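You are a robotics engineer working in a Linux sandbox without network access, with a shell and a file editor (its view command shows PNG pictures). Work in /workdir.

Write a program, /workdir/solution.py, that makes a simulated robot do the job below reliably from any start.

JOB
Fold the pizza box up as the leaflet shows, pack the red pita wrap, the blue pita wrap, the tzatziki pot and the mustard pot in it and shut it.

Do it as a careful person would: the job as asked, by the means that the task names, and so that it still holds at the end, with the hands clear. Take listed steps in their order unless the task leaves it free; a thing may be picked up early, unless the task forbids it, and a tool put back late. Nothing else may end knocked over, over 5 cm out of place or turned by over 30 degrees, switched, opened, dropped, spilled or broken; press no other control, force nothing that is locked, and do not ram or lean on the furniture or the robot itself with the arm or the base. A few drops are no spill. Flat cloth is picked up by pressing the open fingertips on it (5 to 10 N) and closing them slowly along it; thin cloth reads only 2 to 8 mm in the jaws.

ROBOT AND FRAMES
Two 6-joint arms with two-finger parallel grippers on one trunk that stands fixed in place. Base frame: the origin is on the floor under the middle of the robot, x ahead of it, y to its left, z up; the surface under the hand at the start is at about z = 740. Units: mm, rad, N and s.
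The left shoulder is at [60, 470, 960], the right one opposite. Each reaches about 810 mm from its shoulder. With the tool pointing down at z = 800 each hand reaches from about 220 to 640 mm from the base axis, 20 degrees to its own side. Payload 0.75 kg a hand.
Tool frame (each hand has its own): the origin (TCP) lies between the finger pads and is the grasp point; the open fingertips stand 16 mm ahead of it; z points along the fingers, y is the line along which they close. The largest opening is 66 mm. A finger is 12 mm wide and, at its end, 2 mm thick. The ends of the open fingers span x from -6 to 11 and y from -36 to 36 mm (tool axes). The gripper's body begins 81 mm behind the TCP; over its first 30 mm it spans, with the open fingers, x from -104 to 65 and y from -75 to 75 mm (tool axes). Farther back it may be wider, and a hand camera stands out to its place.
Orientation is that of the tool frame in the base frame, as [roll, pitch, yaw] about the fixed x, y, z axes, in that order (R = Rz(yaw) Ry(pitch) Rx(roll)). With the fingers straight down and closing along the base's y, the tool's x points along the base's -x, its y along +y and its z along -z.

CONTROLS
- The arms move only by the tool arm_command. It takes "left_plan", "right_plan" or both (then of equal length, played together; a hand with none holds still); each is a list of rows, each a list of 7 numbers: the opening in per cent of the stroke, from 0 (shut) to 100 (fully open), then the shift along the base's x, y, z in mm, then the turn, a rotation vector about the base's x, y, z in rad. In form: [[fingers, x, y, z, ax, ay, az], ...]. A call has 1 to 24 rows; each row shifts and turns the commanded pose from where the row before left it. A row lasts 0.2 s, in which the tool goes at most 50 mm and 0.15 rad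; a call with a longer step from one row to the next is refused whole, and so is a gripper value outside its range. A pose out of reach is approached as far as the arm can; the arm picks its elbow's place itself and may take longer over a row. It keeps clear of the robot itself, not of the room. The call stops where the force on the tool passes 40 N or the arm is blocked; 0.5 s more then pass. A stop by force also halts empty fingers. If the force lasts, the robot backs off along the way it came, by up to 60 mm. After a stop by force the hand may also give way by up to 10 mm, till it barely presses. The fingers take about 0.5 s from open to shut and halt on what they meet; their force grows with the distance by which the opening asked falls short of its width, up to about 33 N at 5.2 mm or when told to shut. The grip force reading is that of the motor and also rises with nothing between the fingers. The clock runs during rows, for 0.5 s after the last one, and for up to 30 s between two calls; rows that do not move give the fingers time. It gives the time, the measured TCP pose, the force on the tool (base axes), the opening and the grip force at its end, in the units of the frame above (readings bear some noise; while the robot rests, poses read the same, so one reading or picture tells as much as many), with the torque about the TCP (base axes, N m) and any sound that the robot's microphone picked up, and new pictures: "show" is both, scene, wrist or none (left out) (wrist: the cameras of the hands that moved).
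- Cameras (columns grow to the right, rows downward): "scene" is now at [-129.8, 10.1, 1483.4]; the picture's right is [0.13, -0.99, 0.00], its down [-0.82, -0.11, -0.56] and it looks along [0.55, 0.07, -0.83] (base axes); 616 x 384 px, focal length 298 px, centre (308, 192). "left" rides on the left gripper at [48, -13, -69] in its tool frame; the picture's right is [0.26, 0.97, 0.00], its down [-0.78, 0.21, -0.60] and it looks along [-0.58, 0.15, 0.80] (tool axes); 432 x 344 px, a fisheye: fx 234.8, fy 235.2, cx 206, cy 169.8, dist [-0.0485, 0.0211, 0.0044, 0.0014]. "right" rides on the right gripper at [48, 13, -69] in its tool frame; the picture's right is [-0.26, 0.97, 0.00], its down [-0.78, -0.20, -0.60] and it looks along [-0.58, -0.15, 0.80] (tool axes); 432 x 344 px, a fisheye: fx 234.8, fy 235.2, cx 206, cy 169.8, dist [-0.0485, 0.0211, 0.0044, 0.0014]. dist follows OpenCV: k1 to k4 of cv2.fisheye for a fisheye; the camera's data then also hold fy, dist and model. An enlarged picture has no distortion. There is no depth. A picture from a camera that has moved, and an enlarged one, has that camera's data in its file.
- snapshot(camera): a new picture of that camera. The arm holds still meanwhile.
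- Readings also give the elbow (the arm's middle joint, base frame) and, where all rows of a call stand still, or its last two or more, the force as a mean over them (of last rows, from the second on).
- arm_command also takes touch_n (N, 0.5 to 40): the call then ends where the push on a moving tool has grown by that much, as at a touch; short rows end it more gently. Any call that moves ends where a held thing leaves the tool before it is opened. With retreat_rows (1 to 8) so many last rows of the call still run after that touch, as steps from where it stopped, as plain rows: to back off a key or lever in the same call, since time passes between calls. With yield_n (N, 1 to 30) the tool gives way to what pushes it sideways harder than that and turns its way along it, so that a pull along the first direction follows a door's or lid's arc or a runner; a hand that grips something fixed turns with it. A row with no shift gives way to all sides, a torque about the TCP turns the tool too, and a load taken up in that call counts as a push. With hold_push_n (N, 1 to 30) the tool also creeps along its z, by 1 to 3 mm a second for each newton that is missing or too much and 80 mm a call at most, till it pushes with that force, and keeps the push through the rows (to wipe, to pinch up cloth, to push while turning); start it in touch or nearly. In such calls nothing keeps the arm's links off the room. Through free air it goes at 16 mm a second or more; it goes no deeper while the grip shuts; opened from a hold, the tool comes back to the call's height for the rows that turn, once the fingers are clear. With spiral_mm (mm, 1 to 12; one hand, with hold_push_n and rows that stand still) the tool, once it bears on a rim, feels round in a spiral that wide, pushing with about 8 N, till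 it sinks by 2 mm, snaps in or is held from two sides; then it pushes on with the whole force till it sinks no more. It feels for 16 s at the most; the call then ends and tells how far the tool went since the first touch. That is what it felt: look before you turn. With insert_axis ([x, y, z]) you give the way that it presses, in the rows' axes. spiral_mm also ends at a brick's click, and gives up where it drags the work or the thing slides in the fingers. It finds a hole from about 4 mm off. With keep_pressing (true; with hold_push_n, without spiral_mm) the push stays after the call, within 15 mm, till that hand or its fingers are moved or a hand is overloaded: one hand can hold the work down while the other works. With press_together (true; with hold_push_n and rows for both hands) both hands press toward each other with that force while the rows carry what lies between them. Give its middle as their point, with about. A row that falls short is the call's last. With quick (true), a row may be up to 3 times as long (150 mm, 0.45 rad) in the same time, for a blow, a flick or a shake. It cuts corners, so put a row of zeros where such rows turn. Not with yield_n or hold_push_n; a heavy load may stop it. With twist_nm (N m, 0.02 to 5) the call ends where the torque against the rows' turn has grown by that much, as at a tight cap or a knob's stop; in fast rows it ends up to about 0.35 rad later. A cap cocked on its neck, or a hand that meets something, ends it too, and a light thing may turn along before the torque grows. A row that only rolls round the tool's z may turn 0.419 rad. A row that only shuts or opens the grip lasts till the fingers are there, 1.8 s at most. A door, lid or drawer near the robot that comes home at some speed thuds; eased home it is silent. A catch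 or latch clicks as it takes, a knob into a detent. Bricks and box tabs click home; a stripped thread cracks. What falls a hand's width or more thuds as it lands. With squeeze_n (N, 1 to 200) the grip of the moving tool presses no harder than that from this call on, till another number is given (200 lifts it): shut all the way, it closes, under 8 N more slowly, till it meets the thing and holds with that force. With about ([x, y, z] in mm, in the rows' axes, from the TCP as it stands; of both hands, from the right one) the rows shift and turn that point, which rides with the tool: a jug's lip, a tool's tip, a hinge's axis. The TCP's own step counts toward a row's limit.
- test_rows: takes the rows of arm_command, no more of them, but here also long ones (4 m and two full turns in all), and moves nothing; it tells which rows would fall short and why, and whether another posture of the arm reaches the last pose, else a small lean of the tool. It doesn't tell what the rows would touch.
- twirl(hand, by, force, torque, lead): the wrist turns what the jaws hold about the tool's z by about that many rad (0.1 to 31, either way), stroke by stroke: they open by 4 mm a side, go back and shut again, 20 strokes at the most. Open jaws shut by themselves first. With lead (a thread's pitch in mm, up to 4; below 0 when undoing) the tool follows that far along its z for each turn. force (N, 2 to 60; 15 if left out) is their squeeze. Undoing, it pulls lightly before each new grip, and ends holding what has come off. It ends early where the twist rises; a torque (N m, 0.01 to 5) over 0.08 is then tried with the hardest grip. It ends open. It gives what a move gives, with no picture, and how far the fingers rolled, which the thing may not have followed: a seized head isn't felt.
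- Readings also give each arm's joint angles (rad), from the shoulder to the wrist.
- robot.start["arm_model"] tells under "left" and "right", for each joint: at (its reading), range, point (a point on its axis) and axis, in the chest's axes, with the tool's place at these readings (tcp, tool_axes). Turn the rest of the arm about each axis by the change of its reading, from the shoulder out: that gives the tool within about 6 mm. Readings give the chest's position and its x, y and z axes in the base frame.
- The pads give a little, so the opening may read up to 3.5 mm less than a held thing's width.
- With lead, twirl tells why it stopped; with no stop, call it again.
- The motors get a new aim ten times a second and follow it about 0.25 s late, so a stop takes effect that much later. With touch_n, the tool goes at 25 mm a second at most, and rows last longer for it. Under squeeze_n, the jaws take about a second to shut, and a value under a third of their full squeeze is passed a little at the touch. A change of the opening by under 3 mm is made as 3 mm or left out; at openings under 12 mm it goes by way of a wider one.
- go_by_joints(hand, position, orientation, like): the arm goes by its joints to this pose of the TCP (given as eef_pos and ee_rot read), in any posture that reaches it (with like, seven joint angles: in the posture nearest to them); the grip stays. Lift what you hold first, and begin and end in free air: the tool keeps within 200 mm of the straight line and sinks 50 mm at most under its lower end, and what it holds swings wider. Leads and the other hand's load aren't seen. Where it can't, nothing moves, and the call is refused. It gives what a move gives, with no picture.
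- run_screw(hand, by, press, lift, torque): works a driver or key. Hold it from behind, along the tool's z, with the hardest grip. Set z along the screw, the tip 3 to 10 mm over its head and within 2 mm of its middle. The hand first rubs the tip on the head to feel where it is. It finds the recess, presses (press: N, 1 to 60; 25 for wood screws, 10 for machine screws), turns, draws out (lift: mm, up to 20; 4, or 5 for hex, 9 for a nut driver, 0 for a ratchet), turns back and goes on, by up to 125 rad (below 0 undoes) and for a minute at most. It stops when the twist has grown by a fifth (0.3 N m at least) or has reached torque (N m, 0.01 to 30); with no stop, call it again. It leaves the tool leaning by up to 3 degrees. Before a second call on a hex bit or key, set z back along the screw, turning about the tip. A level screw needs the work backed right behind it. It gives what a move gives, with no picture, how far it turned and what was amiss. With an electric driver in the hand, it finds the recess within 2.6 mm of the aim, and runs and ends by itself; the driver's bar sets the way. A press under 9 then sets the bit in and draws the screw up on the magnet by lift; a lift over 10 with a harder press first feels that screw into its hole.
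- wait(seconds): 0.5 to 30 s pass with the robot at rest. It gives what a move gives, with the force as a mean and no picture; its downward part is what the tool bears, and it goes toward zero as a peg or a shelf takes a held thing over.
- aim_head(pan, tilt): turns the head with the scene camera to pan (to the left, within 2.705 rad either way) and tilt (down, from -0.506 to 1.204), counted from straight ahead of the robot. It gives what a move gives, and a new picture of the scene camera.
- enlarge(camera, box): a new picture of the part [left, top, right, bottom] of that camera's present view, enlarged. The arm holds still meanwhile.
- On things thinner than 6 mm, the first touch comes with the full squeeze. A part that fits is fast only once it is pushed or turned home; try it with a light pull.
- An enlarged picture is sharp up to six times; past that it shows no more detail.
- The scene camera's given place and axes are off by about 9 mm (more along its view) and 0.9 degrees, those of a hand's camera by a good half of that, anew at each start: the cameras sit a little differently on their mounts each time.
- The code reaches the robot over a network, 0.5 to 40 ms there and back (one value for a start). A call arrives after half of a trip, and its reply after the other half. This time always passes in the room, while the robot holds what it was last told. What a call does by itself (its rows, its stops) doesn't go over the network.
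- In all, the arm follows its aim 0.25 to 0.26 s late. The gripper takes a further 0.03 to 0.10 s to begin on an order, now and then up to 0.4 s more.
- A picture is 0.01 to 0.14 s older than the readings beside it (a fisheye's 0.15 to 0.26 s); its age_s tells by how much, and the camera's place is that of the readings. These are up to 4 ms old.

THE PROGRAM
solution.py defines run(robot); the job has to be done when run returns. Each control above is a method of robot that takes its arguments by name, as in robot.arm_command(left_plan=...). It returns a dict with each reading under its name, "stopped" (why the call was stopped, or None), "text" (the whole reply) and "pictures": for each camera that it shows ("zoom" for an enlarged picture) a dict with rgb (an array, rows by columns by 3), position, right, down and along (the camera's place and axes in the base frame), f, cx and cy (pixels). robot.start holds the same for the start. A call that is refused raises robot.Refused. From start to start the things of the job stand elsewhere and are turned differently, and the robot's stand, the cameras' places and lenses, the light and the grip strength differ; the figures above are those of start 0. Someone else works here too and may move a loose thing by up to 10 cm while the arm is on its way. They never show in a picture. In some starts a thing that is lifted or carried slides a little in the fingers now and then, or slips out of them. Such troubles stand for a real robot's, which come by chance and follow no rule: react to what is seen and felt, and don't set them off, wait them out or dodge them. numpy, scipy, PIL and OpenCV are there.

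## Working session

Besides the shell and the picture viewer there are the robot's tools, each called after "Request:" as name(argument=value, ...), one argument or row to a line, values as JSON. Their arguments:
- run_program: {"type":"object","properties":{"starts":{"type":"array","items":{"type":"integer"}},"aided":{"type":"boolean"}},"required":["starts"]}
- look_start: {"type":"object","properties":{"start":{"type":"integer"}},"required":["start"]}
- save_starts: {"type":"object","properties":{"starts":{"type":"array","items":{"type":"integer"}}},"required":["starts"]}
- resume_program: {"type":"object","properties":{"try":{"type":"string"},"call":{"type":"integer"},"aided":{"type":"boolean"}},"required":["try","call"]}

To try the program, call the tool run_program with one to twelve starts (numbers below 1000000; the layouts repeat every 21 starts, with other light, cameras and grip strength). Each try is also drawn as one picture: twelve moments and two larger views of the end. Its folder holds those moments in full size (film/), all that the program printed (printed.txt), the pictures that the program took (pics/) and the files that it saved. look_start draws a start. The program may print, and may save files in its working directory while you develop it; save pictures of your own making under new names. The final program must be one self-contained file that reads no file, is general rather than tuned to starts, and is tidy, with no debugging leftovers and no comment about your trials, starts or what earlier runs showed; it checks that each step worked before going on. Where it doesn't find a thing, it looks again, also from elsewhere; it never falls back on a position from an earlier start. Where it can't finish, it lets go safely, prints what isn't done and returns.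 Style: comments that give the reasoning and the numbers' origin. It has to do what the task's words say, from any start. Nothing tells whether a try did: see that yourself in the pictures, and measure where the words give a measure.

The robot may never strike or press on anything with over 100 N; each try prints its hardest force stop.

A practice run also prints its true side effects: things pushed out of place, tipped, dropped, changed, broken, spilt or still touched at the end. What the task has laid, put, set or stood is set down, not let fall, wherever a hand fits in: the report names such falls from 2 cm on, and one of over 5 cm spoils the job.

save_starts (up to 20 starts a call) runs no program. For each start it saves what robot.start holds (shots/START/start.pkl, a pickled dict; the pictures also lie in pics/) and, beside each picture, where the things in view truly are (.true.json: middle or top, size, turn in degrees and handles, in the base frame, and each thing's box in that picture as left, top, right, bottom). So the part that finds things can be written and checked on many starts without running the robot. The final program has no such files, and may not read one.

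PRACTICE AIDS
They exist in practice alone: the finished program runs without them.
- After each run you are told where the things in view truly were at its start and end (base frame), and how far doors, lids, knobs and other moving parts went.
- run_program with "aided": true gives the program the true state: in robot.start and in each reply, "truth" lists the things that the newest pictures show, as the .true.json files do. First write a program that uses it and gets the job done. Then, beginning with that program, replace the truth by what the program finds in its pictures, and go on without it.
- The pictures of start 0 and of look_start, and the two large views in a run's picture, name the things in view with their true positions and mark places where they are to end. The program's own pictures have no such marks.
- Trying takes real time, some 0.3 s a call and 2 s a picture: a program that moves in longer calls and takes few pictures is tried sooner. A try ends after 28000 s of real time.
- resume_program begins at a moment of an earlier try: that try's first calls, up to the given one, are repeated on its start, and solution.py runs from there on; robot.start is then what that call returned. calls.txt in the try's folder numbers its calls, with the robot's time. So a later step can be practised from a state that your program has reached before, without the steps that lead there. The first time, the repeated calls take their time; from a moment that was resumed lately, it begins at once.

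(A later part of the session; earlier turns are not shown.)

```bash
cd /workdir; cat src/f_carry.py src/b_wares.py
```

```text
# ------------------------------------------------------------------------------ carrying

# The gripper's body, its camera bracket and the wrist as boxes in tool axes: low and high corners.
HAND_BOXES = vec([(-30, -75, -100), (-112, -25, -138), (-32, -32, -230)], [(30, 75, -60), (65, 25, -66), (32, 32, -100)])


def hand_clearance(aim, points):
    """About how near the hand, with its two wedge-shaped fingers, comes to any of the points."""
    local = (points - aim.p) @ aim.R
    body = np.maximum(HAND_BOXES[0] - local[:, None], local[:, None] - HAND_BOXES[1]).max(2).min(1)
    x, y, back = np.abs(local[:, 0] - 2), np.abs(local[:, 1]) - aim.gap / 2, 16 - local[:, 2]
    fingers = np.max([x - 5 - 0.3 * back, -y, y - 2 - 0.39 * back, -back, back - 76], 0)
    return max(np.minimum(body, fingers).min(initial=50), 0)


def whole(name):
    """Points all over a thing, its bread included."""
    return np.vstack([WRAP * (k, 1, 1) for k in (1, 0.5, -0.5, -1)])[::3] if THINGS[name].shape is WRAP else POT[::2]


# Where each thing goes in the box, as (X, Y, yaw): on the side that its hand reaches best, with
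# 25 mm to the walls for the fingers and, later, for the wings and the flap.
SPOTS = {'red pita wrap': (53, 0, 90), 'blue pita wrap': (-53, -2, 90),
         'tzatziki pot': (0, 40, 0), 'mustard pot': (0, -48, 0)}


CARRYING_HEIGHT = 62     # of the TCP: low, so that a thing that slips out falls little

# A way to carry a thing: the hand, its lean, and the heading of its jaws at either end.
Grip = namedtuple('Grip', 'score hand lean taking putting')


def opening(roll):
    """Rolled jaws open less, so that the lower finger need not go below the table."""
    return 56 if roll else STROKE


def grip_at(place, heading, lean, gap, rise=0):
    """The aim for a thing at a place. The hand leans by (tilt, roll): about the line along which
    the jaws close, and about the thing's length. The lower fingertip stays off the table."""
    R = turn(UP, heading) @ turn(EY, lean[1]) @ tool((1, 0), (0, 1), lean[0])
    back = max(4, (16 * -R[2, 2] + 30 * abs(R[2, 1]) - 15.5) / -R[2, 2])
    return Aim(vec(*place[:2], TABLE + 17 + rise) - back * R[:, 2], R, gap)


class Carrier(Bench):
    """Finds the wraps and pots and carries them."""

    def __init__(self, robot):
        super().__init__(robot)
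        self.places = {}        # (x, y, yaw) of each thing
        self.carried = None     # the thing, the hand, and the aim at which it can be put down

    def find(self, name, overview):
        """Find a thing in a picture of the whole table, then look at it closely."""
        near = spot_thing(overview, self.state, name)
        if near is None:
            raise Setback(f'the {name} is not to be seen')
        picture = self.watch.enlarged([(*near, TABLE + 20)], 110)
        place, share = fit_thing(picture, self.state, name, near, range(15, 360, 45))
        note(self.arms, ' find', name, place, float(share), truth_of(name, place))  #D
        self.places[name] = place if place is not None else vec(*near, 0)

    def obstacles(self, but):
        points = [face[1][face[1][:, 2] > TABLE + 5] for face in faces(self.state, UP).values()]
        return np.vstack(points + [put_at(whole(name), place) for name, place in self.places.items() if name != but])

    def plan_grip(self, name, start, target):
        """How best to take a thing at one place and set it down at another: the hand as upright as the arm
        allows, with room all round. None if there is no way."""
        wrap, obstacles = THINGS[name].shape is WRAP, self.obstacles(name)

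        def best(hand, lean, place, gap, least_room):
            options = []
            for heading in place[2] + (vec(90, 270) if wrap else np.arange(0, 360, 15)):
                aim = grip_at(place, heading, lean, gap)
                free = min(slack(hand, vec(*aim.p[:2], z), aim.R) for z in (aim.p[2], TABLE + 105))
                platform, leaflet = surroundings(aim.p, aim.R)
                room = hand_clearance(aim, obstacles) if free > 0.05 and platform > 0 else -1
                if room >= least_room:
                    ease = 400 * min(free, 0.1) + 10 * min(free, 0.5) + 8 * min(room, 6) + min(room, 25)
                    options.append((ease + min(leaflet, 0), heading))
            return max(options, default=None)

        plans = []
        for hand, tilt, roll in product(SIDE, range(-45, 46, 5), range(-20, 21, 5) if wrap else [0]):
            take = best(hand, (tilt, roll), start, opening(roll), 0)
            put = take and best(hand, (tilt, roll), target, 48 if wrap else 58, 1.5)
            if put:
                plans.append(Grip(take[0] + put[0] - abs(tilt) - 8 * abs(roll), hand, (tilt, roll), take[1], put[1]))
        return max(plans, default=None)

    def take(self, name, target):
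        """Pick a thing up in a grip that suits the target, and give that grip."""
        arms, wrap = self.arms, THINGS[name].shape is WRAP
        for _ in range(3):
            planned_for, grip = self.places[name], self.plan_grip(name, self.places[name], target)
            if grip is None:
                raise Setback(f'no hand can carry the {name} there')
            # From just above it, the hand's own camera tells best where it is now.
            hand, gap = grip.hand, opening(grip.lean[1])
            hover = grip_at(planned_for, grip.taking, grip.lean, gap, 60)
            arms.cross({hand: hover}, 100, self.obstacles(name))
            arms.go(hand, hover, Aim(), Aim())
            picture = self.watch.from_hand(hand)
            picture.balance(table_white(picture, self.state, planned_for[:2], (100, 100)))
            place, share = fit_thing(picture, self.state, name, planned_for[:2], planned_for[2:])
            note(arms, ' wrist', name, hand, grip.lean, float(grip.score), place if place is None else place - planned_for, float(share), truth_of(name, place))  #D
            if place is None or share < 0.3:
                raise Setback(f'the {name} is not under the hand')
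            self.places[name] = place
            twist = (place[2] - planned_for[2] + 90) % 180 - 90 if wrap else 0
            if norm(place[:2] - planned_for[:2]) < 18 and abs(twist) < 12:
                break
        else:
            raise Setback(f'the {name} does not stay where it was seen')
        down = grip_at(place, grip.taking + twist, grip.lean, gap)
        arms.descend({hand: down._replace(p=down.p + UP * 24)})
        arms.go(hand, down, step=6)
        self.carried = name, hand, down
        # Bread keeps a dent from 7 N on, and the pots are thin-walled.
        arms.go(hand, *[Aim(gap=0)] * 9, squeeze_n=4 if wrap else 6)
        arms.lift(hand, 25)
        self.check_grip(name, hand)
        return grip

    def check_grip(self, name, hand):
        """A wrap reads 39 mm in the jaws and a pot 49."""
        note(self.arms, ' grip', self.arms.gap(hand), self.arms.lag(hand))  #D
        if not 30 < self.arms.gap(hand) < 58:
            self.carried = None
            raise Setback(f'the {name} is not in the hand')

    def carry(self, name, target, floor):
        """Carry a thing to target(), a place on the table (floor 0) or on the box's floor."""
        arms, planned_for = self.arms, target()
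        grip = self.take(name, planned_for)
        hand = grip.hand
        arms.cross({hand: grip_at(planned_for, grip.putting, grip.lean, 0)}, CARRYING_HEIGHT, self.obstacles(name))
        self.check_grip(name, hand)
        if floor:
            self.watch.look()
        place = target()
        down = grip_at(place, grip.putting + place[2] - planned_for[2], grip.lean, 0, floor)
        arms.go(hand, down._replace(p=vec(*down.p[:2], arms.aim[hand].p[2])))
        arms.descend({hand: down._replace(p=down.p + UP * 40)})
        self.check_grip(name, hand)
        self.carried = name, hand, down
        self.set_down()
        self.places[name] = place
        arms.park(hand, height=85, obstacles=self.obstacles(None))

    def set_down(self):
        """Put what a hand holds down where it was last safe to, and open the jaws just clear of it."""
        (name, hand, down), arms = self.carried, self.arms
        if norm((down.p - arms.aim[hand].p)[:2]) > 20:
            arms.cross({hand: down._replace(gap=0)}, CARRYING_HEIGHT, self.obstacles(name))
        arms.go(hand, down._replace(gap=0), step=8)
        arms.go(hand, *[Aim(gap=arms.gap(hand) + 9)] * 3, Aim(down.p + UP * 60), step=10, squeeze_n=200)
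        self.carried = None

    def recover(self):
        if self.carried and self.arms.gap(self.carried[1]) > 25:
            self.set_down()
        self.carried = None
        super().recover()

    def work_space(self, places):
        """Map of what the box sweeps on its way to the places, and of what the hands need there."""
        now, outlines = values(self.state, ('x', 'y', 'yaw')), []
        for share in np.linspace(0, 1, 8):
            pose = (1 - share) * now + share * vec(*places[0][:2], 0)
            outlines += [put_at(RIMS[name][0], pose) for name in PANELS]
        for place in places:
            # The fingers pry from outside each edge, and the hand lies low before the front wall.
            for half_width, back, front in ((170, -415, 230), (55, 0, 340)):
                corners = vec((-half_width, back, 0), (half_width, back, 0), (half_width, front, 0), (-half_width, front, 0))
                outlines.append(put_at(corners, (*place[:2], 0)))
        return filled([to_cells(points) for points in outlines], MAP_SIZE)

    def set_aside(self, name, overview, free, onward=None):
        """Move a thing to the nearest bare table in easy reach, from where it can go to the place
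        onward. free tells, as a map, how far it is to what has to stay clear."""
        others = filled([cv2.convexHull(to_cells(put_at(whole(other), place)).astype(np.float32))[:, 0]
                         for other, place in self.places.items() if other != name], MAP_SIZE)
        room = np.min([free - 25, distances(table_top(overview, self.state)) - 25, distances(1 - others) - 35], 0)
        x, y, _ = self.places[name]
        targets = product(range(290, 590, 20), range(-500, 601, 15), (0, 45, 90, 135) if THINGS[name].shape is WRAP else [0])
        targets = [t for t in sorted(targets, key=lambda t: np.hypot(t[0] - x, t[1] - y)) if least(room, name, t) > 0]
        target = next((vec(t) for t in targets[:60:4] if self.plan_grip(name, self.places[name], t)
                       and (onward is None or self.plan_grip(name, t, onward))), None)
        if target is None:
            raise Setback(f'there is no room for the {name}')
        note(self.arms, 'aside', name, self.places[name], target)  #D
        self.carry(name, lambda: target, 0)

    def clear_way(self, places):
        """Move the things that lie where the box is to be worked on."""
        overview = self.watch.table()
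        for name in THINGS:
            self.find(name, overview)
        free = distances(1 - self.work_space(places))
        for name in THINGS:
            if least(free, name, self.places[name]) < 12:
                self.set_aside(name, overview, free)

    def spot_in_box(self, name):
        R, origin = box_frame(self.state)
        x, y, yaw = SPOTS[name]
        return vec(*(origin + R @ (x, y, 0))[:2], yaw + self.state['yaw'])

    def in_box(self, name):
        R, origin = box_frame(self.state)
        return np.abs((vec(*self.places[name][:2], TABLE) - origin) @ R).max() < 80

    def settle_tray(self):
        """22 mm off its place, the box is at the end of the right arm's reach."""
        self.watch.look()
        if self.off_place(LID_PLACE) > 22:
            self.shift_tray(LID_PLACE)

    def pack(self, name):
        self.settle_tray()
        overview = self.watch.table()
        self.find(name, overview)
        if not self.in_box(name):
            spot = self.spot_in_box(name)
            if not self.plan_grip(name, self.places[name], spot):
                # It lies so awkwardly that it takes a second grip.
                self.set_aside(name, overview, distances(1 - self.work_space([LID_PLACE])), spot)
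            self.carry(name, lambda: self.spot_in_box(name), CARD)
            self.watch.look()
            self.find(name, self.watch.table())
        if not self.in_box(name):
            raise Setback(f'the {name} is not in the box')


# ------------------------------------------------------------------------------ wraps and pots

def hoops(sizes):
    """Points round a thing: for each (height, half width, half height), an ellipse about z."""
    a = np.linspace(0, 2 * np.pi, 24, endpoint=False)
    return np.vstack([np.c_[u * np.cos(a), v * np.sin(a), h + 0 * a] for h, u, v in sizes])


# The coloured part of each kind of thing, about the middle of its underside. A wrap is
# 136 x 44 x 34 and lies along x, where 28 mm of bread stick out of its paper; a pot tapers
# from its lid, 55 across and 32 high.
WRAP = hoops([(-68, 8, 6), (-58, 18, 14), (25, 22, 17), (39, 22, 17)])[:, [2, 0, 1]] + UP * 17
WRAP = WRAP[(WRAP[:, 0] < 39) | (WRAP[:, 2] > 12)]      # the bread hides the rest of the paper's rim
POT = hoops([(0, 20, 20), (28, 27.5, 27.5), (32, 27.5, 27.5)])
BREAD = vec([(x, y, 25) for x in (48, 56) for y in (-6, 6)])

# Each thing's shape, and a test of its colour on how much red outweighs green and green blue.
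Thing = namedtuple('Thing', 'shape colour')
THINGS = {
    'red pita wrap': Thing(WRAP, lambda rg, gb: (rg > 0.19) & (gb < 0.1)),
    'blue pita wrap': Thing(WRAP, lambda rg, gb: (rg + gb < -0.085) & (gb < -0.03)),
    'tzatziki pot': Thing(POT, lambda rg, gb: (rg < -0.08) & (gb > 0.03)),
    'mustard pot': Thing(POT, lambda rg, gb: (gb - rg > 0.085) & (rg > -0.02) & (rg < 0.5 * gb))}


def put_at(points, place):
    """Points of a thing that stands on the table at place = (x, y, yaw), in the base frame."""
    return points @ turn(UP, place[2]).T + (place[0], place[1], TABLE)


def hues(picture):
    r, g, b = np.moveaxis(picture.rgb, 2, 0) + 0.02
    return (r - g) / (r + g), (g - b) / (g + b)


def spot_thing(picture, state, name):
    """Rough (x, y) of the largest patch of a thing's colour on the table, or None."""
    coloured = THINGS[name].colour(*hues(picture)) & (picture.rgb.max(2) > 0.12)
    patch = table_map(picture, coloured.astype(np.float32), state, 24) > 0.5
    x, y = (MAP_CORNER + MAP_STEP * np.dstack(np.indices(patch.shape))).transpose(2, 0, 1)
    patch &= (x > 170) & (x < 790) & (y > -620) & (y < 690)     # as far as the hands reach
    # The closing joins the squares of a wrap's paper.
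    count, labels = cv2.connectedComponents(cv2.morphologyEx(patch.astype(np.uint8), cv2.MORPH_CLOSE, np.ones((5, 5))))
    areas = np.bincount(labels[patch], minlength=count + 1) * MAP_STEP ** 2
    if areas.max() < 400:
        return None
    largest = labels == areas.argmax()
    return vec(x[largest].mean(), y[largest].mean())


def fit_thing(picture, state, name, near, yaws):
    """Place of a thing that stands about at near, turned about as one of yaws: where its shape reaches
    as far in every direction of the picture as its colour does. Also gives the share of directions
    that fit."""
    shape, pose = THINGS[name].shape, picture.pose(state)
    middle = vec(*near, TABLE + 20)
    scale = norm(picture.project(middle + pose[1][:, 0], pose) - picture.project(middle, pose))    # pixels a mm
    # With nothing else near, paler shades of its colour may count too.
    rg, gb = (1.5 if picture.camera in SIDE else 1.2) * vec(hues(picture))
    coloured = (THINGS[name].colour(rg, gb) & (picture.rgb.max(2) > 0.1)).astype(np.uint8)
    coloured = cv2.morphologyEx(coloured, cv2.MORPH_OPEN, np.ones((3, 3)))
    _, labels = cv2.connectedComponents(cv2.dilate(coloured, np.ones((int(3 * scale) + 1,) * 2)))
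    around = filled([picture.project(hoops([(0, 45, 45)]) + middle, pose)], picture.size)
    votes = np.bincount(labels[(around & coloured) > 0], minlength=1)
    if votes.max() < 200 * scale ** 2:
        return None, 0
    compass = hoops([(0, 1, 1)])[:, :2].T
    seen = (np.argwhere((labels == votes.argmax()) & (coloured > 0))[:, ::-1] @ compass).max(0)

    def errors(place):
        uv = np.clip(picture.project(put_at(shape, place), pose), 0, picture.size - 1)
        return ((uv @ compass).max(0) - seen) / scale

    def cost(result):
        # Of the two ways round that a wrap may lie, the right one has brown bread at its end.
        bread = sample(gb, picture.project(put_at(BREAD, result.x), pose))
        return result.cost - 200 * np.clip(bread, 0, 0.2).mean()

    tries = [least_squares(errors, (*near, yaw), loss='soft_l1', f_scale=2, max_nfev=30)
             for yaw in (yaws if shape is WRAP else [15])]
    best = min(tries, key=cost)
    return best.x, (np.abs(best.fun) < 4).mean()


def to_cells(points):
    """Column and row in the table's map."""
    return ((points[:, :2] - MAP_CORNER) / MAP_STEP)[:, ::-1]


def distances(mask):
    """For each cell of a map, how many mm it lies inside the mask."""
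    return cv2.distanceTransform(np.pad(mask.astype(np.uint8), 1), cv2.DIST_L2, 5)[1:-1, 1:-1] * MAP_STEP


def least(table, name, place):
    """The least value of a map under a thing."""
    return sample(table, to_cells(put_at(whole(name), place))).min()


def table_top(picture, state):
    """Map of the table: the hull of what is neither coloured nor dark."""
    bare = (np.abs(sum(hues(picture))) < 0.06) & (picture.rgb.mean(2) > 0.3)
    bare = cv2.morphologyEx(table_map(picture, bare.astype(np.uint8), state), cv2.MORPH_OPEN, np.ones((15, 15)))
    return filled([cv2.convexHull(cv2.findNonZero(bare))[:, 0]], MAP_SIZE)
```

```bash
cd /workdir; cat src/a_geometry.py src/b_vision.py
```

```text
"""Fold a pizza box as its leaflet shows, pack two wraps and two pots in it and shut it.

Units are mm, N and s. Angles of creases and of the tool are in degrees, joint angles and
rotation vectors in rad.

The box frame has its origin on the table under the middle of the box's floor. Y points to
the front wall and X to the far side; the box is worked on with X along the robot's x.
"""
from collections import namedtuple
from contextlib import suppress
from itertools import product

import cv2
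import numpy as np
from scipy.ndimage import map_coordinates
from scipy.optimize import least_squares
from scipy.spatial.transform import Rotation


# ------------------------------------------------------------------------------ geometry

def vec(*values):
    return np.array(values[0] if len(values) == 1 else values, float)


rad, deg, norm = np.radians, np.degrees, np.linalg.norm
EX, EY, UP = np.eye(3)
TABLE = 740.0


def unit(v):
    return vec(v) / norm(v)


def rot(v):
    """Matrix of a rotation vector."""
    return cv2.Rodrigues(vec(v))[0]


def rotvec(R):
    return Rotation.from_matrix(R).as_rotvec()


def turn(axis, degrees):
    return rot(axis * rad(degrees))


def axes(z, y):
    """Tool axes with the fingers along z, closing as nearly as possible along y."""
    z = unit(z)
    y = unit(y - z * (z @ y))
    return np.stack([np.cross(y, z), y, z], 1)


def tool(closing, lean=(1, 0), tilt=0):
    """Tool axes with the fingers pointing down and, by tilt, in the level direction lean."""
    z = unit([*lean, 0]) * np.sin(rad(tilt)) - UP * np.cos(rad(tilt))
    return axes(z, vec(*closing, 0))


def leaning(lean, tilt):
    """As tool, with the jaws closing across the lean and the hand's bulky side uppermost."""
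    return tool((-lean[1], lean[0]), lean, tilt)


# ------------------------------------------------------------------------------ the arms

SIDE = {'left': 1, 'right': -1}
SHOULDER = {hand: vec(60, 470 * side, 960) for hand, side in SIDE.items()}
# Link lengths and joint ranges as robot.start["arm_model"] gives them.
UPPER_ARM, ELBOW_OFFSET, FOREARM, HAND = 300.0, 59.55, 300.0, 199.7
JOINT_MIN = vec(-3.054, -1.815, 0.035, -3.054, -1.832, -3.054)
JOINT_MAX = vec(3.054, 1.221, 3.106, 3.054, 2.199, 3.054)
LINK_TO_TOOL = vec([0, 0, 1], [0, 1, 0], [-1, 0, 0])
STROKE = 66.0
TIP = vec(2, 0, 16)     # middle of the shut fingertips, in tool axes
# Corners of the gripper's body, of its camera bracket and of the wrist, in tool axes.
HAND_CORNERS = vec([(x, y, z) for x in (-30, 30) for y in (-75, 75) for z in (-66, -100)]
                   + [(x, y, z) for x in (-112, 65) for y in (-25, 25) for z in (-80, -135)]
                   + [(x, y, -230) for x in (-32, 32) for y in (-32, 32)] + [TIP])


def forward(hand, q, jacobian=False):
    """Position and axes of the TCP at the joint angles q, or the Jacobian there."""
    s = -SIDE[hand]
    waist = rot(UP * s * q[0])
    elbow = SHOULDER[hand] + waist @ rot(EY * q[1]) @ vec(ELBOW_OFFSET, 0, UPPER_ARM)
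    forearm = waist @ rot(EY * (q[1] + q[2] - np.pi / 2))
    wrist = elbow + forearm[:, 0] * FOREARM
    bent = forearm @ rot(EX * s * q[3]) @ rot(EY * q[4])
    p = wrist + bent[:, 0] * HAND
    if not jacobian:
        return p, bent @ rot(EX * s * q[5]) @ LINK_TO_TOOL
    about = vec(s * UP, waist[:, 1], waist[:, 1], s * forearm[:, 0], bent[:, 1], s * bent[:, 0])
    at = vec(SHOULDER[hand], SHOULDER[hand], elbow, wrist, wrist, wrist)
    return np.c_[np.cross(about, p - at), about].T


def inverse(hand, p, R):
    """Joint angles (elbow up) for a pose of the TCP, or None beyond the arm's length."""
    s = -SIDE[hand]
    w = p - R[:, 2] * HAND - SHOULDER[hand]
    yaw, r, d = np.arctan2(w[1], w[0]), np.hypot(w[0], w[1]), norm(w)
    upper = np.hypot(UPPER_ARM, ELBOW_OFFSET)
    if d > upper + FOREARM - 0.5:
        return None
    rise = np.arctan2(w[2], r) + np.arccos((upper ** 2 + d * d - FOREARM ** 2) / (2 * upper * d))
    shoulder = np.pi / 2 - rise - np.arctan2(ELBOW_OFFSET, UPPER_ARM)
    pitch = np.arctan2(upper * np.sin(rise) - w[2], r - upper * np.cos(rise))
    M = (rot(UP * yaw) @ rot(EY * pitch)).T @ R @ LINK_TO_TOOL.T
    return vec(s * yaw, shoulder, pitch + np.pi / 2 - shoulder, s * np.arctan2(M[1, 0], -M[2, 0]),
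               np.arccos(np.clip(M[0, 0], -1, 1)), s * np.arctan2(M[0, 1], M[0, 2]))


def slack(hand, p, R):
    """How far, in about rad, a pose is from a joint's limit, a stretched arm or a straight wrist."""
    q = inverse(hand, p, R)
    if q is None:
        return -9.0
    stretch = (590 - norm(p - R[:, 2] * HAND - SHOULDER[hand])) / 150
    return min(stretch, (q - JOINT_MIN).min(), (JOINT_MAX - q).min(), q[4] - 0.2)


def surroundings(p, R):
    """By how much the hand keeps off the robot's platform, which reaches to x = 165 and z = 830,
    and off the strip along the table's back in which the leaflet stands, leaning backwards."""
    x, y, z = (HAND_CORNERS @ R.T + p).T
    return (np.maximum(x - 195, z - 880).min(),
            np.max([615 + 0.3 * (z - TABLE) - x, y - 200, -480 - y, z - 1030], 0).min())


def read_pose(reply, hand):
    """Pose of the TCP as the motors' readings give it."""
    return vec(reply[hand + '_eef_pos']), Rotation.from_euler('xyz', reply[hand + '_ee_rot']).as_matrix()


# ------------------------------------------------------------------------------ the blank

CARD = 3.2      # thickness
Panel = namedtuple('Panel', 'parent hinge out corners')


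def blank_panels():
    """The blank's panels as measured flat: each with the panel it hangs on, a point of that
    crease, the direction from the crease to its free edge, and its corners."""
    def both(half):
        return half + [(-x, y) for x, y in half[::-1]]

    panels = {
        'floor': (None, (0, 0), (0, 1), both([(101.5, 106.5), (101.5, -106.5)])),
        'front wall': ('floor', (0, 106.5), (0, 1), both([(103, 155.7), (103, 106.5)])),
        'wall top': ('front wall', (0, 155.7), (0, 1), both([(99.6, 162.4), (99.8, 155.7)])),
        'inner wall': ('wall top', (0, 162.4), (0, 1),
                       both([(40, 211), (41, 214), (73, 214), (74, 211), (96.5, 211), (99.6, 162.4)])),
        'back wall': ('floor', (0, -106.5), (0, -1), both([(103, -106.5), (103, -155.6)])),
        'lid': ('back wall', (0, -155.6), (0, -1), both([(98.3, -155.6), (98.3, -359.5)])),
        'lid flap': ('lid', (0, -358.6), (0, -1), both([(91.8, -358.6), (80.5, -400.5)]))}
    for side, s in (('far', 1), ('near', -1)):
        def mirror(corners):
            return [(s * x, y) for x, y in corners][::s]

        wall = side + ' side'
        panels[wall] = ('floor', (s * 101.5, 0), (s, 0),
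                        mirror([(151.2, 104), (151.2, -104), (101.5, -104), (101.5, 104)]))
        panels[side + ' front ear'] = (wall, (s * 127, 103.3), (0, 1), mirror(
            [(105, 164.5), (140.5, 164.5), (149.7, 144), (149.7, 103.3), (104.7, 103.3)]))
        panels[side + ' back ear'] = (wall, (s * 127, -103.3), (0, -1), mirror(
            [(149.7, -103.3), (149.7, -141), (140.5, -161), (104.5, -161), (104.7, -103.3)]))
        panels[side + ' wing'] = ('lid', (s * 97, -270), (s, 0), mirror(
            [(97, -162.5), (108, -167), (119, -178), (130, -193), (138.2, -208), (138.2, -337.5), (97, -352.5)]))
    return {name: Panel(parent, vec(*hinge, CARD / 2), vec(*out, 0), vec(corners))
            for name, (parent, hinge, out, corners) in panels.items()}


PANELS = blank_panels()
CREASES = [name for name in PANELS if name != 'floor']


def placed(name, angles):
    """Rotation and shift that take a panel from the flat blank to its place in the box frame.
    The angle "tipped" turns the whole box backwards about the back wall's crease."""
    panel = PANELS[name]
    if panel.parent is None:
        R, hinge = turn(EX, angles.get('tipped', 0)), PANELS['back wall'].hinge
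        return R, hinge - R @ hinge
    R0, t0 = placed(panel.parent, angles)
    angle = angles.get(name, 0) + (angles.get('tipped', 0) if name == 'back wall' else 0)
    R = turn(vec(panel.out[1], -panel.out[0], 0), angle)
    return R0 @ R, R0 @ (panel.hinge - R @ panel.hinge) + t0


def box_frame(state):
    """Axes and origin of the box frame in the base frame."""
    return turn(UP, state['yaw']), vec(state['x'], state['y'], TABLE)


def rim(corners, step=4):
    """Points along a clockwise polygon, its direction at each, and which are clear of a corner."""
    points, along, plain = [], [], []
    for a, b in zip(corners, np.roll(corners, -1, 0)):
        n = int(norm(b - a) / step) + 1
        points += [a + (b - a) * k / n for k in range(n)]
        along += [unit(b - a)] * n
        plain += [k > 0 for k in range(n)]
    flat = np.zeros(len(points))
    return np.c_[points, flat], np.c_[along, flat], np.array(plain)


RIMS = {name: rim(panel.corners) for name, panel in PANELS.items()}


# ------------------------------------------------------------------------------ seeing
#
# All that is estimated lives in one dictionary, the state: the box's x, y and yaw, the angle
# of each crease, the error of each camera's mount and the offset of each joint's reading.

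MOUNT = {camera: [(camera, 'mount', i) for i in range(6)] for camera in ('scene', *SIDE)}
OFFSET = {hand: [(hand, 'joint', i) for i in range(6)] for hand in SIDE}
CARD_COLOUR = vec(0.77, 0.64, 0.49)     # of the card, with the white table as 1


def values(state, keys):
    return vec([state.get(key, 0.0) for key in keys])


def sample(image, uv):
    return map_coordinates(image, [uv[..., 1], uv[..., 0]], order=1, mode='nearest')


class Picture:
    """A picture with its camera's model."""

    def __init__(self, camera, data, reply=None):
        self.camera, self.data = camera, data
        self.position = vec(data['position'])
        self.axes = vec(data['right'], data['down'], data['along']).T
        self.size = vec(data['rgb'].shape[1::-1])
        if camera in SIDE:
            p, R = read_pose(reply, camera)
            self.joints = inverse(camera, p, R)
            self.position, self.axes = R.T @ (self.position - p), R.T @ self.axes

    def pose(self, state):
        """Place and axes of the camera, corrected by the state."""
        p, R = self.position, self.axes
        if self.camera in SIDE:
            tcp, hand = forward(self.camera, self.joints + values(state, OFFSET[self.camera]))
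            p, R = tcp + hand @ p, hand @ R
        error = values(state, MOUNT[self.camera])
        return p + R @ error[:3], R @ rot(error[3:])

    def project(self, points, pose):
        c, d = self.data, (points - pose[0]) @ pose[1]
        if c.get('model') == 'fisheye':
            r = np.hypot(d[..., 0], d[..., 1]) + 1e-9
            angle = np.minimum(np.arctan2(r, d[..., 2]), 1.7)
            scale = angle * np.polyval([*c['dist'][::-1], 1], angle ** 2) / r
        else:
            scale = 1 / d[..., 2]
        return d[..., :2] * scale[..., None] * (c['f'], c.get('fy', c['f'])) + (c['cx'], c['cy'])

    def shows(self, uv, margin=4):
        return ((uv > margin) & (uv < self.size - 1 - margin)).all(-1)

    def colours_at(self, points, state):
        uv = self.project(points, self.pose(state))
        u, v = uv[self.shows(uv)].astype(int).T
        return self.data['rgb'][v, u].astype(float)

    def balance(self, white):
        """Work out what the fits go by, given this camera's colour of the table."""
        self.rgb = cv2.GaussianBlur(self.data['rgb'] / white, (0, 0), 0.7).astype(np.float32)
        r, g, b = np.moveaxis(self.rgb, 2, 0)
        self.light = light = self.rgb.mean(2)
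        # Red less blue blurs linearly, so it places edges. Its share of the light tells card from
        # table; in the shade both are browner, from the light that the card throws back.
        self.brown = (r - b) / (CARD_COLOUR[0] - CARD_COLOUR[2])
        share = (r - b) / (r + b + 0.03)
        self.card = np.clip(0.5 + (share - np.interp(light, (0.15, 0.4), (0.225, 0.145))) / 0.07, 0, 1)
        # Nothing can be said of what lies behind the robot. It is as black as a deep shadow,
        # but reaches into the picture from outside.
        black = (light < 0.13) | ((light < 0.27) & (share < 0.15))
        black = cv2.morphologyEx(black.astype(np.uint8), cv2.MORPH_OPEN, np.ones((4, 4)))
        _, parts = cv2.connectedComponents(np.pad(cv2.dilate(black, np.ones((7, 7))), 1, constant_values=1))
        self.hidden = (parts[1:-1, 1:-1] == parts[0, 0]).astype(np.float32)
        # The flutes make a cut edge look dashed, also in front of other card.
        log = np.log(light + 0.05)
        self.dashes = cv2.GaussianBlur(np.abs(log - cv2.medianBlur(log, 5)), (0, 0), 1)
        return self


def panel_frames(state, names=PANELS):
    R0, t0 = box_frame(state)
    return {name: (R0 @ R, R0 @ t + t0) for name in names for R, t in [placed(name, state)]}


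def faces(state, eye):
    """For each panel, the rim of the face that is turned to the eye: flat, and in the base frame."""
    found = {}
    for name, (R, t) in panel_frames(state).items():
        flat = RIMS[name][0] + UP * CARD * ((eye - t) @ R[:, 2] > CARD / 2)
        found[name] = flat, flat @ R.T + t, R
    return found


def filled(polygons, size):
    mask = np.zeros((int(size[1]), int(size[0])), np.uint8)
    for polygon in polygons:
        cv2.fillPoly(mask, [np.round(np.clip(polygon, -2000, 3000) * 16).astype(np.int32)], 1, shift=4)
    return mask


def silhouette(picture, state):
    pose = picture.pose(state)
    return filled([picture.project(face[1], pose) for face in faces(state, pose[0]).values()], picture.size)


def match_edges(picture, state, reach):
    """Look across the box's expected outline, up to reach pixels, for the edge of the card.
    Gives (panel, flat points, pixels found, their normals) per panel, and the number sought."""
    pose = picture.pose(state)
    mask = silhouette(picture, state).astype(np.float32)
    steps = np.arange(-reach - 2, reach + 2.1, 0.5)
    matches, sought = [], 0
    for name, (flat, points, R) in faces(state, pose[0]).items():
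        uv = picture.project(points, pose)
        along = picture.project(points + RIMS[name][1] @ R.T, pose) - uv
        normal = np.c_[along[:, 1], -along[:, 0]] / (norm(along, axis=1)[:, None] + 1e-9)
        normal *= np.sign((pose[0] - points[0]) @ R[:, 2])
        keep = RIMS[name][2] & picture.shows(uv) & (sample(picture.hidden, uv) == 0)
        keep &= (sample(mask, uv + 2.5 * normal) == 0) & (sample(mask, uv + 5 * normal) == 0)
        if not keep.any():
            continue
        flat, uv, normal = flat[keep], uv[keep], normal[keep]
        line = uv[:, None] + steps[:, None] * normal[:, None]
        brown = sample(picture.brown, line)
        drop = np.zeros_like(brown)
        drop[:, 3:-3] = brown[:, :-6] - brown[:, 6:]
        drop[(sample(picture.hidden, line) > 0) | (sample(picture.card, line + 4.5 * normal[:, None]) > 0.7)] = 0
        best = np.clip((drop * (1 - 0.4 * (steps / reach) ** 2)).argmax(1), 1, len(steps) - 2)
        a, b, c = (drop[np.arange(len(best)), best + k] for k in (-1, 0, 1))
        offset = steps[best] + 0.5 * np.clip(0.5 * (a - c) / (a - 2 * b + c - 1e-9), -1, 1)
        good = (b > 0.15) & (a > 0) & (c > 0)
        matches.append((name, flat[good], (uv + offset[:, None] * normal)[good], normal[good]))
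        # In deep shade, or behind the grey forearm, an edge need not show.
        sought += (good | (sample(picture.light, uv + 5 * normal) > 0.4)).sum()
    return matches, sought


def misfit(picture, matches, state, frames):
    """How many pixels each matched point of the outline lies off the edge found for it. High
    points count less, as the cameras are calibrated on the table's top."""
    if not matches:
        return np.zeros(0)
    points = np.vstack([flat @ frames[name][0].T + frames[name][1] for name, flat, _, _ in matches])
    found, normal = (np.vstack([match[k] for match in matches]) for k in (2, 3))
    return ((picture.project(points, picture.pose(state)) - found) * normal).sum(1) / np.hypot(1, (points[:, 2] - TABLE) / 60)


def fit(pictures, state, spread, reaches):
    """Adjust the entries of the state that spread names, each within about that much, till the
    box's outline lies on its edges in the pictures. The search narrows through reaches.
    Gives the new state and, per picture, the share of the outline in view that fits."""
    keys, sigma = list(spread), vec(list(spread.values()))
    start, x = values(state, keys), np.zeros(len(spread))

    def at(x):
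        return {**state, **dict(zip(keys, start + sigma * x))}

    def misfits(x):
        trial = at(x)
        frames = panel_frames(trial)
        return [misfit(picture, matches, trial, frames) for picture, (matches, _) in zip(pictures, matched)]

    for reach in reaches:
        matched = [match_edges(picture, at(x), reach) for picture in pictures]
        r = np.concatenate(misfits(x))
        J = np.stack([np.concatenate(misfits(x + 1e-3 * e)) - r for e in np.eye(len(x))], 1) / 1e-3
        noise, step = max(0.5, reach / 5), np.zeros(len(x))
        for _ in range(6):
            # Cauchy weights drop false matches; about six neighbours share one error.
            weight = 1 / (noise ** 2 + (r + J @ step) ** 2) / 6
            step = -np.linalg.solve(J.T @ (J * weight[:, None]) + np.eye(len(x)), J.T @ (weight * r) + x)
        x += step
    return at(x), [(np.abs(r) < 1.5).sum() / max(sought, 20) for r, (_, sought) in zip(misfits(x), matched)]


def crease_angle(picture, state, name, candidates):
    """Of the candidate angles for a crease, the one that best explains the picture."""
    evidence = (2 * picture.card - 1) * (1 - picture.hidden)
    dashes = np.minimum(picture.dashes, 0.12) * (1 - picture.hidden)
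    pose, panel = picture.pose(state), PANELS.get(name)

    def score(angle):
        trial = {**state, name: angle}
        total = (evidence * silhouette(picture, trial)).sum()
        if panel:
            R, t = panel_frames(trial, [name])[name]
            cut = RIMS[name][0][(RIMS[name][0] - panel.hinge) @ panel.out > 8] + UP * CARD / 2
            total += 150 * sample(dashes, picture.project(cut @ R.T + t, pose)).sum()
        return total

    return float(max(candidates, key=score))


# The table's top as a map of MAP_STEP mm a cell, rows along x and columns along y.
MAP_CORNER, MAP_STEP, MAP_SIZE = vec(90, -660), 3.0, (460, 240)


def table_map(picture, image, state, height=0):
    y, x = np.meshgrid(*(np.arange(n) for n in MAP_SIZE))
    cells = np.dstack([MAP_CORNER + MAP_STEP * np.dstack([x, y]), np.full(x.shape, TABLE + height)])
    uv = picture.project(cells, picture.pose(state)).astype(np.float32)
    return cv2.remap(image, uv[..., 0], uv[..., 1], cv2.INTER_LINEAR)


def search_box(picture, state, yaws):
    """Find the box, folded as the state says, anywhere on the table: card within its outline
    and none in a band around it."""
    evidence = table_map(picture, (2 * picture.card - 1) * (1 - picture.hidden), state)
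    evidence = cv2.copyMakeBorder(evidence, *[160] * 4, cv2.BORDER_CONSTANT)
    eye, best = picture.pose(state)[0], (-np.inf,)
    for yaw in yaws:
        trial = {**state, 'yaw': yaw}
        shadows = [eye + (p - eye) * ((TABLE - eye[2]) / (p[:, 2:] - eye[2])) for _, p, _ in faces(trial, eye).values()]
        shape = filled([(p[:, 1::-1] - (state['y'], state['x'])) / MAP_STEP + 160 for p in shadows], (321, 321))
        template = 2.0 * shape - cv2.dilate(shape, np.ones((15, 15)))
        _, score, _, cell = cv2.minMaxLoc(cv2.matchTemplate(np.float32(evidence), np.float32(template), cv2.TM_CCORR))
        best = max(best, (score, *(MAP_CORNER + MAP_STEP * vec(cell[::-1])), yaw))
    return {**state, **dict(zip(('x', 'y', 'yaw'), best[1:]))}


def table_white(picture, state, middle=(450, 50), half=(190, 500)):
    """The colour of the white table, which fills most of a rectangle on it."""
    grid = vec([(*(middle + half * vec(k)), TABLE) for k in product(np.linspace(-1, 1, 50), repeat=2)])
    colours = picture.colours_at(grid, state)
    blue = colours[:, 2]
    return np.median(colours[blue > np.percentile(blue, 65)], 0)


def hand_white(pictures, state):
    """A hand camera's colour of the table, from that of the card, which fills most of its view."""
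    R, origin = box_frame(state)
    grid = vec([(x, y, CARD) for x in range(-90, 91, 10) for y in range(-330, 170, 10)]) @ R.T + origin
    colours = np.vstack([picture.colours_at(grid, state) for picture in pictures])
    return np.median(colours[colours[:, 0] > np.percentile(colours[:, 0], 45)], 0) / CARD_COLOUR


def calibrate(scene, views, state):
    """Fit the mounts of all cameras and the offsets of all joints to pictures of the flat blank.
    The spreads are the errors that the robot's description gives."""
    spread = {'x': 20, 'y': 20, 'yaw': 2}
    spread.update(zip(MOUNT['scene'], [8] * 3 + [rad(0.8)] * 3))
    for hand in SIDE:
        spread.update(zip(MOUNT[hand], [4] * 3 + [rad(0.4)] * 3))
        spread.update(zip(OFFSET[hand], rad(vec(0.8, 0.8, 0.8, 2.5, 2, 2))))
    return fit(scene + views, state, spread, (45, 45, 35, 25, 16, 10, 6, 4, 3, 3))
```

```bash
cd /workdir; cat dev/o.sh; cat dev/seq.py; cat dev/tr.py; for s in 2 6 10 15 7; do echo "== $s"; grep -A9 "== fold the back wall" runs/074_start$s/out.txt | cut -c1-220 | head -24; done
```

```text
#!/bin/bash
# o.sh run start [grep pattern] [from] [to]
f=/workdir/runs/$(printf %03d $1)_start$2/out.txt
awk -v a=${4:-0} -v b=${5:-99999} '{n=substr($1,2)+0; if(n>=a && n<=b) print}' $f | grep -E -e "${3:-.}" | sed -E 's/ [0-9]+s / /; s/ +/ /g; s/\[ /[/g; s/ \]/]/g; s/\.( |\])/\1/g; s/ pita wrap| pot//g; s/array//g' | cut -c1-210
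"""seq.py run start from to hand names... : compact per call"""
exec(open('/workdir/dev/lib.py').read())
np.set_printoptions(precision=0,suppress=True,linewidth=200)
r,s,a,b=map(int,sys.argv[1:5]); h=sys.argv[5]; N=sys.argv[6:]
L=load(r,s); st=L[a-1]['state']; BR,O=box_frame(st); out=[]
for i in range(a,min(b,len(L))+1):
    e=L[i-1]; R=e['r']
    if e['name'] not in('arm_command','wait'): continue
    p,M=forward(h,inverse(h,*read_pose(R,h))+values(st,OFFSET[h])); A=e['aim'][h]
    T={short(tname(x['name'])):x for x in R.get('truth') or []}
    f=lambda v:','.join(f'{x:.0f}' for x in v)
    out.append(f"#{i}{'w' if e['name']=='wait' else ''} tip {f((p+M@TIP-O)@BR)} lag {f((A[0]-p)@BR)} g{R[h+'_finger_gap']:.0f} F {f(vec(R[h+'_wrist_force'])@BR)} "+' '.join(f"{n}={T[n]['now']:.0f}" if 'now' in T[n] else f"{n}={f(T[n]['centre'])}/{T[n]['yaw']:.0f}t{T[n]['tilt']:.0f}" for n in N if n in T)+f" {R.get('heard') or ''}{(R.get('stopped') or '')[:50]}")
print('\n'.join(out))
"""tr.py run starts from_step to_step names : true angles at each picture between two steps"""
exec(open('/workdir/dev/lib.py').read())
import re
r=int(sys.argv[1]); N=sys.argv[5:]
for s in map(int,sys.argv[2].split(',')):
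    txt=open(f'/workdir/runs/{r:03d}_start{s}/out.txt').read()
    a=re.search(r'#(\d+) \d+s .*'+sys.argv[3],txt); b=re.search(r'#(\d+) \d+s .*'+sys.argv[4],txt)
    if not a: continue
    L=load(r,s); a=int(a[1]); b=int(b[1]) if b else len(L); out=[]; last=None
    for i in range(a,b+1):
        T={short(tname(x['name'])):x for x in (L[i-1] or {'r':{}})['r'].get('truth') or []}
        v=','.join(f"{T[n]['now']:.0f}" if n in T else '?' for n in N)
        if T and v!=last: out.append(f'#{i}:{v}'); last=v
    print(s,' '.join(out))
== 2
#515 857s == fold the back wall
#516 857s  look [405.5 148.7  -0.3] q=0.84 [ 2.5 -2.3 -1.3]
#518 858s  look [405.6 148.7  -0.3] q=0.83 [ 2.6 -2.3 -1.3]
#520 858s  find red pita wrap [687.4 354.   93.6] 0.9 err [-0.6 -4. ] 4 z=757.0 tilt=0
#521 858s  find blue pita wrap [ 558.7 -425.2  205.2] 1.0 err [-1.3 -2.2] -2 z=757.0 tilt=0
#522 858s  find tzatziki pot [523.5 425.6 -48.3] 0.4 err [-3.5 -6.4] 0 z=756.0 tilt=0
#523 858s  find mustard pot [ 387.5 -444.    12. ] 1.0 err [-3.5 -4. ] 0 z=756.0 tilt=0
#525 862s  look [405.3 148.7  -0.2] q=0.84 [ 2.3 -2.3 -1.2]
#527 865s landed ('right', array([1.2, 3.3, 3.6]))
#528 866s drag (array([-0.9, 31.1,  2.7]), array([ 0., -0., -1.])) (array([  29.8, -249.8,    2.3]), array([ 0.,  0., -1.]))
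--
#552 909s == fold the back wall
#553 909s  look! [409.5  78.5   0.3] q=0.81 [ 0.5 -3.5 -0.7] tipped=1
#556 915s landed ('left', array([-2.7,  0.9, -0.5]))
#560 925s  look! [408.3  77.8   0.5] q=0.91  tipped=87
#563 934s == lift the lid flap
#566 939s landed ('right', array([ 1.8,  1.7, -0.1]))
#590 975s pry lid flap wrist=[-2.   0.6  0. ] q=1.0 zo=-1.3 zi=1.3 out=10.7 4.9/0.1 0.8/0.4 -0.5/0.5 | seat d=14 g=54.1 0.5/0.2 0.2/0.3 0.2/0.3 0.1/0.2 [22: g=43.3 d=5 40.7] Lflap=11 | seat d=7 g=45.1 [38: g=39.6 d=5 39.
#593 979s  look! [407.1  80.8   0.8] q=0.92  Lflap=27
#593 979s == lift the far wing
#594 979s  look [407.2  80.8   0.8] q=0.95 
== 6
#455 773s == fold the back wall
#456 773s  look [402.7 145.8   0.1] q=0.78 [ 0.7  3.8 -0.9]
#458 774s  look [402.7 145.6   0.1] q=0.79 [ 0.7  3.6 -0.9]
#460 774s  find red pita wrap [578.7 472.2 144.5] 0.8 err [-3.3 -1.8] 7 z=757.0 tilt=0
#461 774s  find blue pita wrap [ 463.7 -484.1  199.2] 0.9 err [-0.3  3.9] -1 z=757.0 tilt=0
#462 774s  find tzatziki pot [385.8 552.8  20.3] 0.9 err [-4.2  3.8] 0 z=756.0 tilt=0
#463 774s  find mustard pot [ 327.8 -393.6   18. ] 1.0 err [-3.2  1.4] 0 z=756.0 tilt=0
#465 778s  look [402.4 145.7   0.2] q=0.75 [ 0.4  3.7 -0.8]
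#468 782s drag (array([-1.3, 31.6,  0.8]), array([ 0., -0., -1.])) (array([  29.9, -250.6,    4.6]), array([ 0.,  0., -1.]))
#469 785s  leg (array([ 10.7, -65.7]), array([ 0.2, -3. , -0.2]), array([-3.6,  6.8,  8. ])) (array([  9.7, -65.8]), array([1.2, 1.6, 0.2]), array([ 2.7,  6.2, 13.5]))
--
#492 824s == fold the back wall
#493 824s  look! [412.3  78.4  -0.1] q=0.73 [-0.7  2.4 -0.1] tipped=1
#500 841s  look! [411.4  77.3   0. ] q=0.81 [-0.6  2.3  0. ] tipped=1
#500 841s SETBACK fold the back wall the tipped stands at only 1 degrees
#503 848s == fold the back wall
#504 848s  look! [411.9  78.   -0.1] q=0.74 [-0.1  3.  -0.1] tipped=1
#511 864s  look! [410.8  76.5   0.1] q=0.83  tipped=86
#514 872s == lift the lid flap
#537 909s pry lid flap wrist=[-1.   0.7  0.1] q=1.0 zo=1.0 zi=3.8 out=8.1 5.7/0.0 2.9/0.1 -1.5/-0.1 | seat d=14 g=53.8 -0.1/-0.0 [22: g=49.0 d=12 48.2] Lflap=13 | seat d=7 g=43.7 [38: g=38.7 d=6 38.7] Lflap=29
#540 913s  look! [409.7  80.3   0.2] q=0.90  Lflap=28
#540 913s == lift the far wing
#541 913s  look [409.5  80.3   0.2] q=0.89 
#544 921s landed ('right', array([2.3, 0.9, 1.3]))
== 10
#430 724s == fold the back wall
#431 724s  look [404.6 148.5  -0.5] q=0.81 [ 2.6 -0.5 -0.5]
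#433 725s  look [404.6 148.4  -0.6] q=0.80 [ 2.6 -0.6 -0.6]
#435 725s  find red pita wrap [608.2 454.4 172.6] 1.0 err [6.2 1.4] 1 z=757.0 tilt=0
#436 725s  find blue pita wrap [ 430.2 -435.3  -30.1] 1.0 err [-0.8 -3.3] -0 z=757.0 tilt=0
#437 725s  find tzatziki pot [710.1 213.3  15. ] 0.9 err [-1.9 -1.7] 0 z=756.0 tilt=0
#438 725s  find mustard pot [ 310.  -441.4   11.6] 1.0 err [-1.  -2.4] 0 z=756.0 tilt=0
#440 728s  look [404.5 148.3  -0.5] q=0.78 [ 2.5 -0.7 -0.5]
#443 733s drag (array([-0.1, 30.7,  2.2]), array([ 0., -0., -1.])) (array([  28.8, -250.3,    4. ]), array([ 0.,  0., -1.]))
#444 736s  leg (array([  8.2, -68.3]), array([ 0.6, -2.6,  0.1]), array([-2.2,  5. ,  6.4])) (array([ 10.9, -68.1]), array([0.8, 2.3, 0. ]), array([-2.6,  3.9, 12.4]))
--
#467 775s == fold the back wall
#468 775s  look! [409.9  78.1   0.5] q=0.81 [-0.1 -1.9 -0.5] tipped=1
#475 790s  look! [412.2  77.3   0.1] q=0.88  tipped=87
#478 799s == lift the lid flap
#500 835s pry lid flap wrist=[-3.5  0.5  0.2] q=1.0 zo=1.1 zi=3.7 out=8.5 6.6/0.1 -1.5/0.2 -1.5/0.2 | seat d=14 g=53.8 0.1/0.1 [22: g=46.1 d=9 43.8] Lflap=12 | seat d=7 g=40.0 [38: g=37.6 d=6 37.6] Lflap=27
#503 839s  look! [407.6  83.6   1.1] q=0.90  Lflap=24
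#503 839s == lift the far wing
#504 839s  look [407.8  83.6   1. ] q=0.91 
#507 848s landed ('right', array([2.6, 1.7, 3.7]))
#528 881s pry far wing wrist=[-0.1  0.9 -0.2] q=0.7 zo=1.2 zi=3.6 out=7.9 0.1/0.4 -0.1/0.2 -0.2/0.3 | seat d=17 g=53.2 -0.3/0.0 [22: g=37.9 d=13 37.9] Fwing=8 | seat d=12 g=38.0 [38: g=37.9 d=15 37.9] Fwing=22
== 15
#441 775s == fold the back wall
#442 775s  look [406.8 144.7  -0.4] q=0.77 [ 0.8  3.7 -0.4]
#444 776s  look [406.9 144.8  -0.4] q=0.75 [ 0.9  3.8 -0.4]
#446 776s  find red pita wrap [588.  433.1 360. ] 1.0 err [1.  7.1] 0 z=757.0 tilt=0
#447 776s  find blue pita wrap [ 484.1 -446.4  -44.9] 1.0 err [0.1 1.6] 0 z=757.0 tilt=0
#448 776s  find tzatziki pot [296.1 434.3  27.5] 1.0 err [-1.9  5.3] 0 z=756.0 tilt=0
#449 776s  find mustard pot [ 291.1 -395.5    8.6] 1.0 err [-0.9  1.5] 0 z=756.0 tilt=0
#451 780s  look [406.7 144.5  -0.4] q=0.75 [ 0.7  3.5 -0.4]
#453 783s landed ('right', array([1.5, 3.4, 2.6]))
#454 785s drag (array([-1.5, 29.9,  2.8]), array([ 0., -0., -1.])) (array([  30.5, -249.4,    3.5]), array([ 0.,  0., -1.]))
--
#478 828s == fold the back wall
#479 828s  look! [410.   78.1   0.5] q=0.86 [-2.   2.1  0.5] tipped=4
#486 844s  look! [408.9  77.5   0.7] q=0.90  tipped=88
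#489 852s == lift the lid flap
#511 889s pry lid flap wrist=[ 0.8  0.8 -0.2] q=1.0 zo=0.8 zi=3.1 out=7.2 5.5/0.1 -1.3/0.5 -1.3/0.5 | seat d=14 g=53.7 0.0/0.0 [22: g=47.9 d=10 47.9] Lflap=13 | seat d=8 g=43.2 [38: g=39.4 d=8 39.4] Lflap=30
#514 893s  look! [405.3  84.4   1.7] q=0.87  Lflap=30
#514 893s == lift the far wing
#515 893s  look [405.3  84.4   1.7] q=0.84 
#518 899s landed ('right', array([2.4, 0.7, 2.7]))
#539 932s pry far wing wrist=[ 1.  1. -0.] q=0.7 zo=1.1 zi=3.4 out=7.5 0.5/-0.1 0.2/-0.2 0.1/-0.2 | seat d=16 g=52.7 -0.3/0.0 [22: g=49.0 d=16 27.9] Fwing=11 | seat d=12 g=38.8 [38: g=38.1 d=14 38.1] Fwing=26
== 7
#476 820s == fold the back wall
#477 820s  look [404.4 147.   -0.1] q=0.78 [ 0.4  4.  -0.1]
#479 822s  look [404.5 147.   -0.1] q=0.76 [ 0.5  4.  -0.1]
#481 822s  find red pita wrap [299.3 517.5 101.2] 0.9 err [-2.7  7.5] 1 z=757.0 tilt=0
#482 822s  find blue pita wrap [ 545.8 -394.     0.4] 1.0 err [0.8 3. ] 0 z=757.0 tilt=0
#483 822s  find tzatziki pot [386.9 553.2  16.3] 1.0 err [-3.1  6.2] 0 z=756.0 tilt=0
#484 822s  find mustard pot [ 285.7 -393.     8.1] 1.0 err [-1.3  3. ] 0 z=756.0 tilt=0
#486 825s  look [404.3 146.9  -0.1] q=0.77 [ 0.3  3.9 -0.1]
#489 830s drag (array([-1. , 31.5,  2.1]), array([ 0., -0., -1.])) (array([  28.8, -251.1,    5. ]), array([ 0.,  0., -1.]))
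#490 832s  leg (array([  8.7, -66.9]), array([ 0.6, -2.4, -0.4]), array([-3.8,  7.6,  7. ])) (array([  9. , -66.8]), array([-0. ,  1.4,  0.3]), array([ 0.3,  4.2, 11.9]))
```

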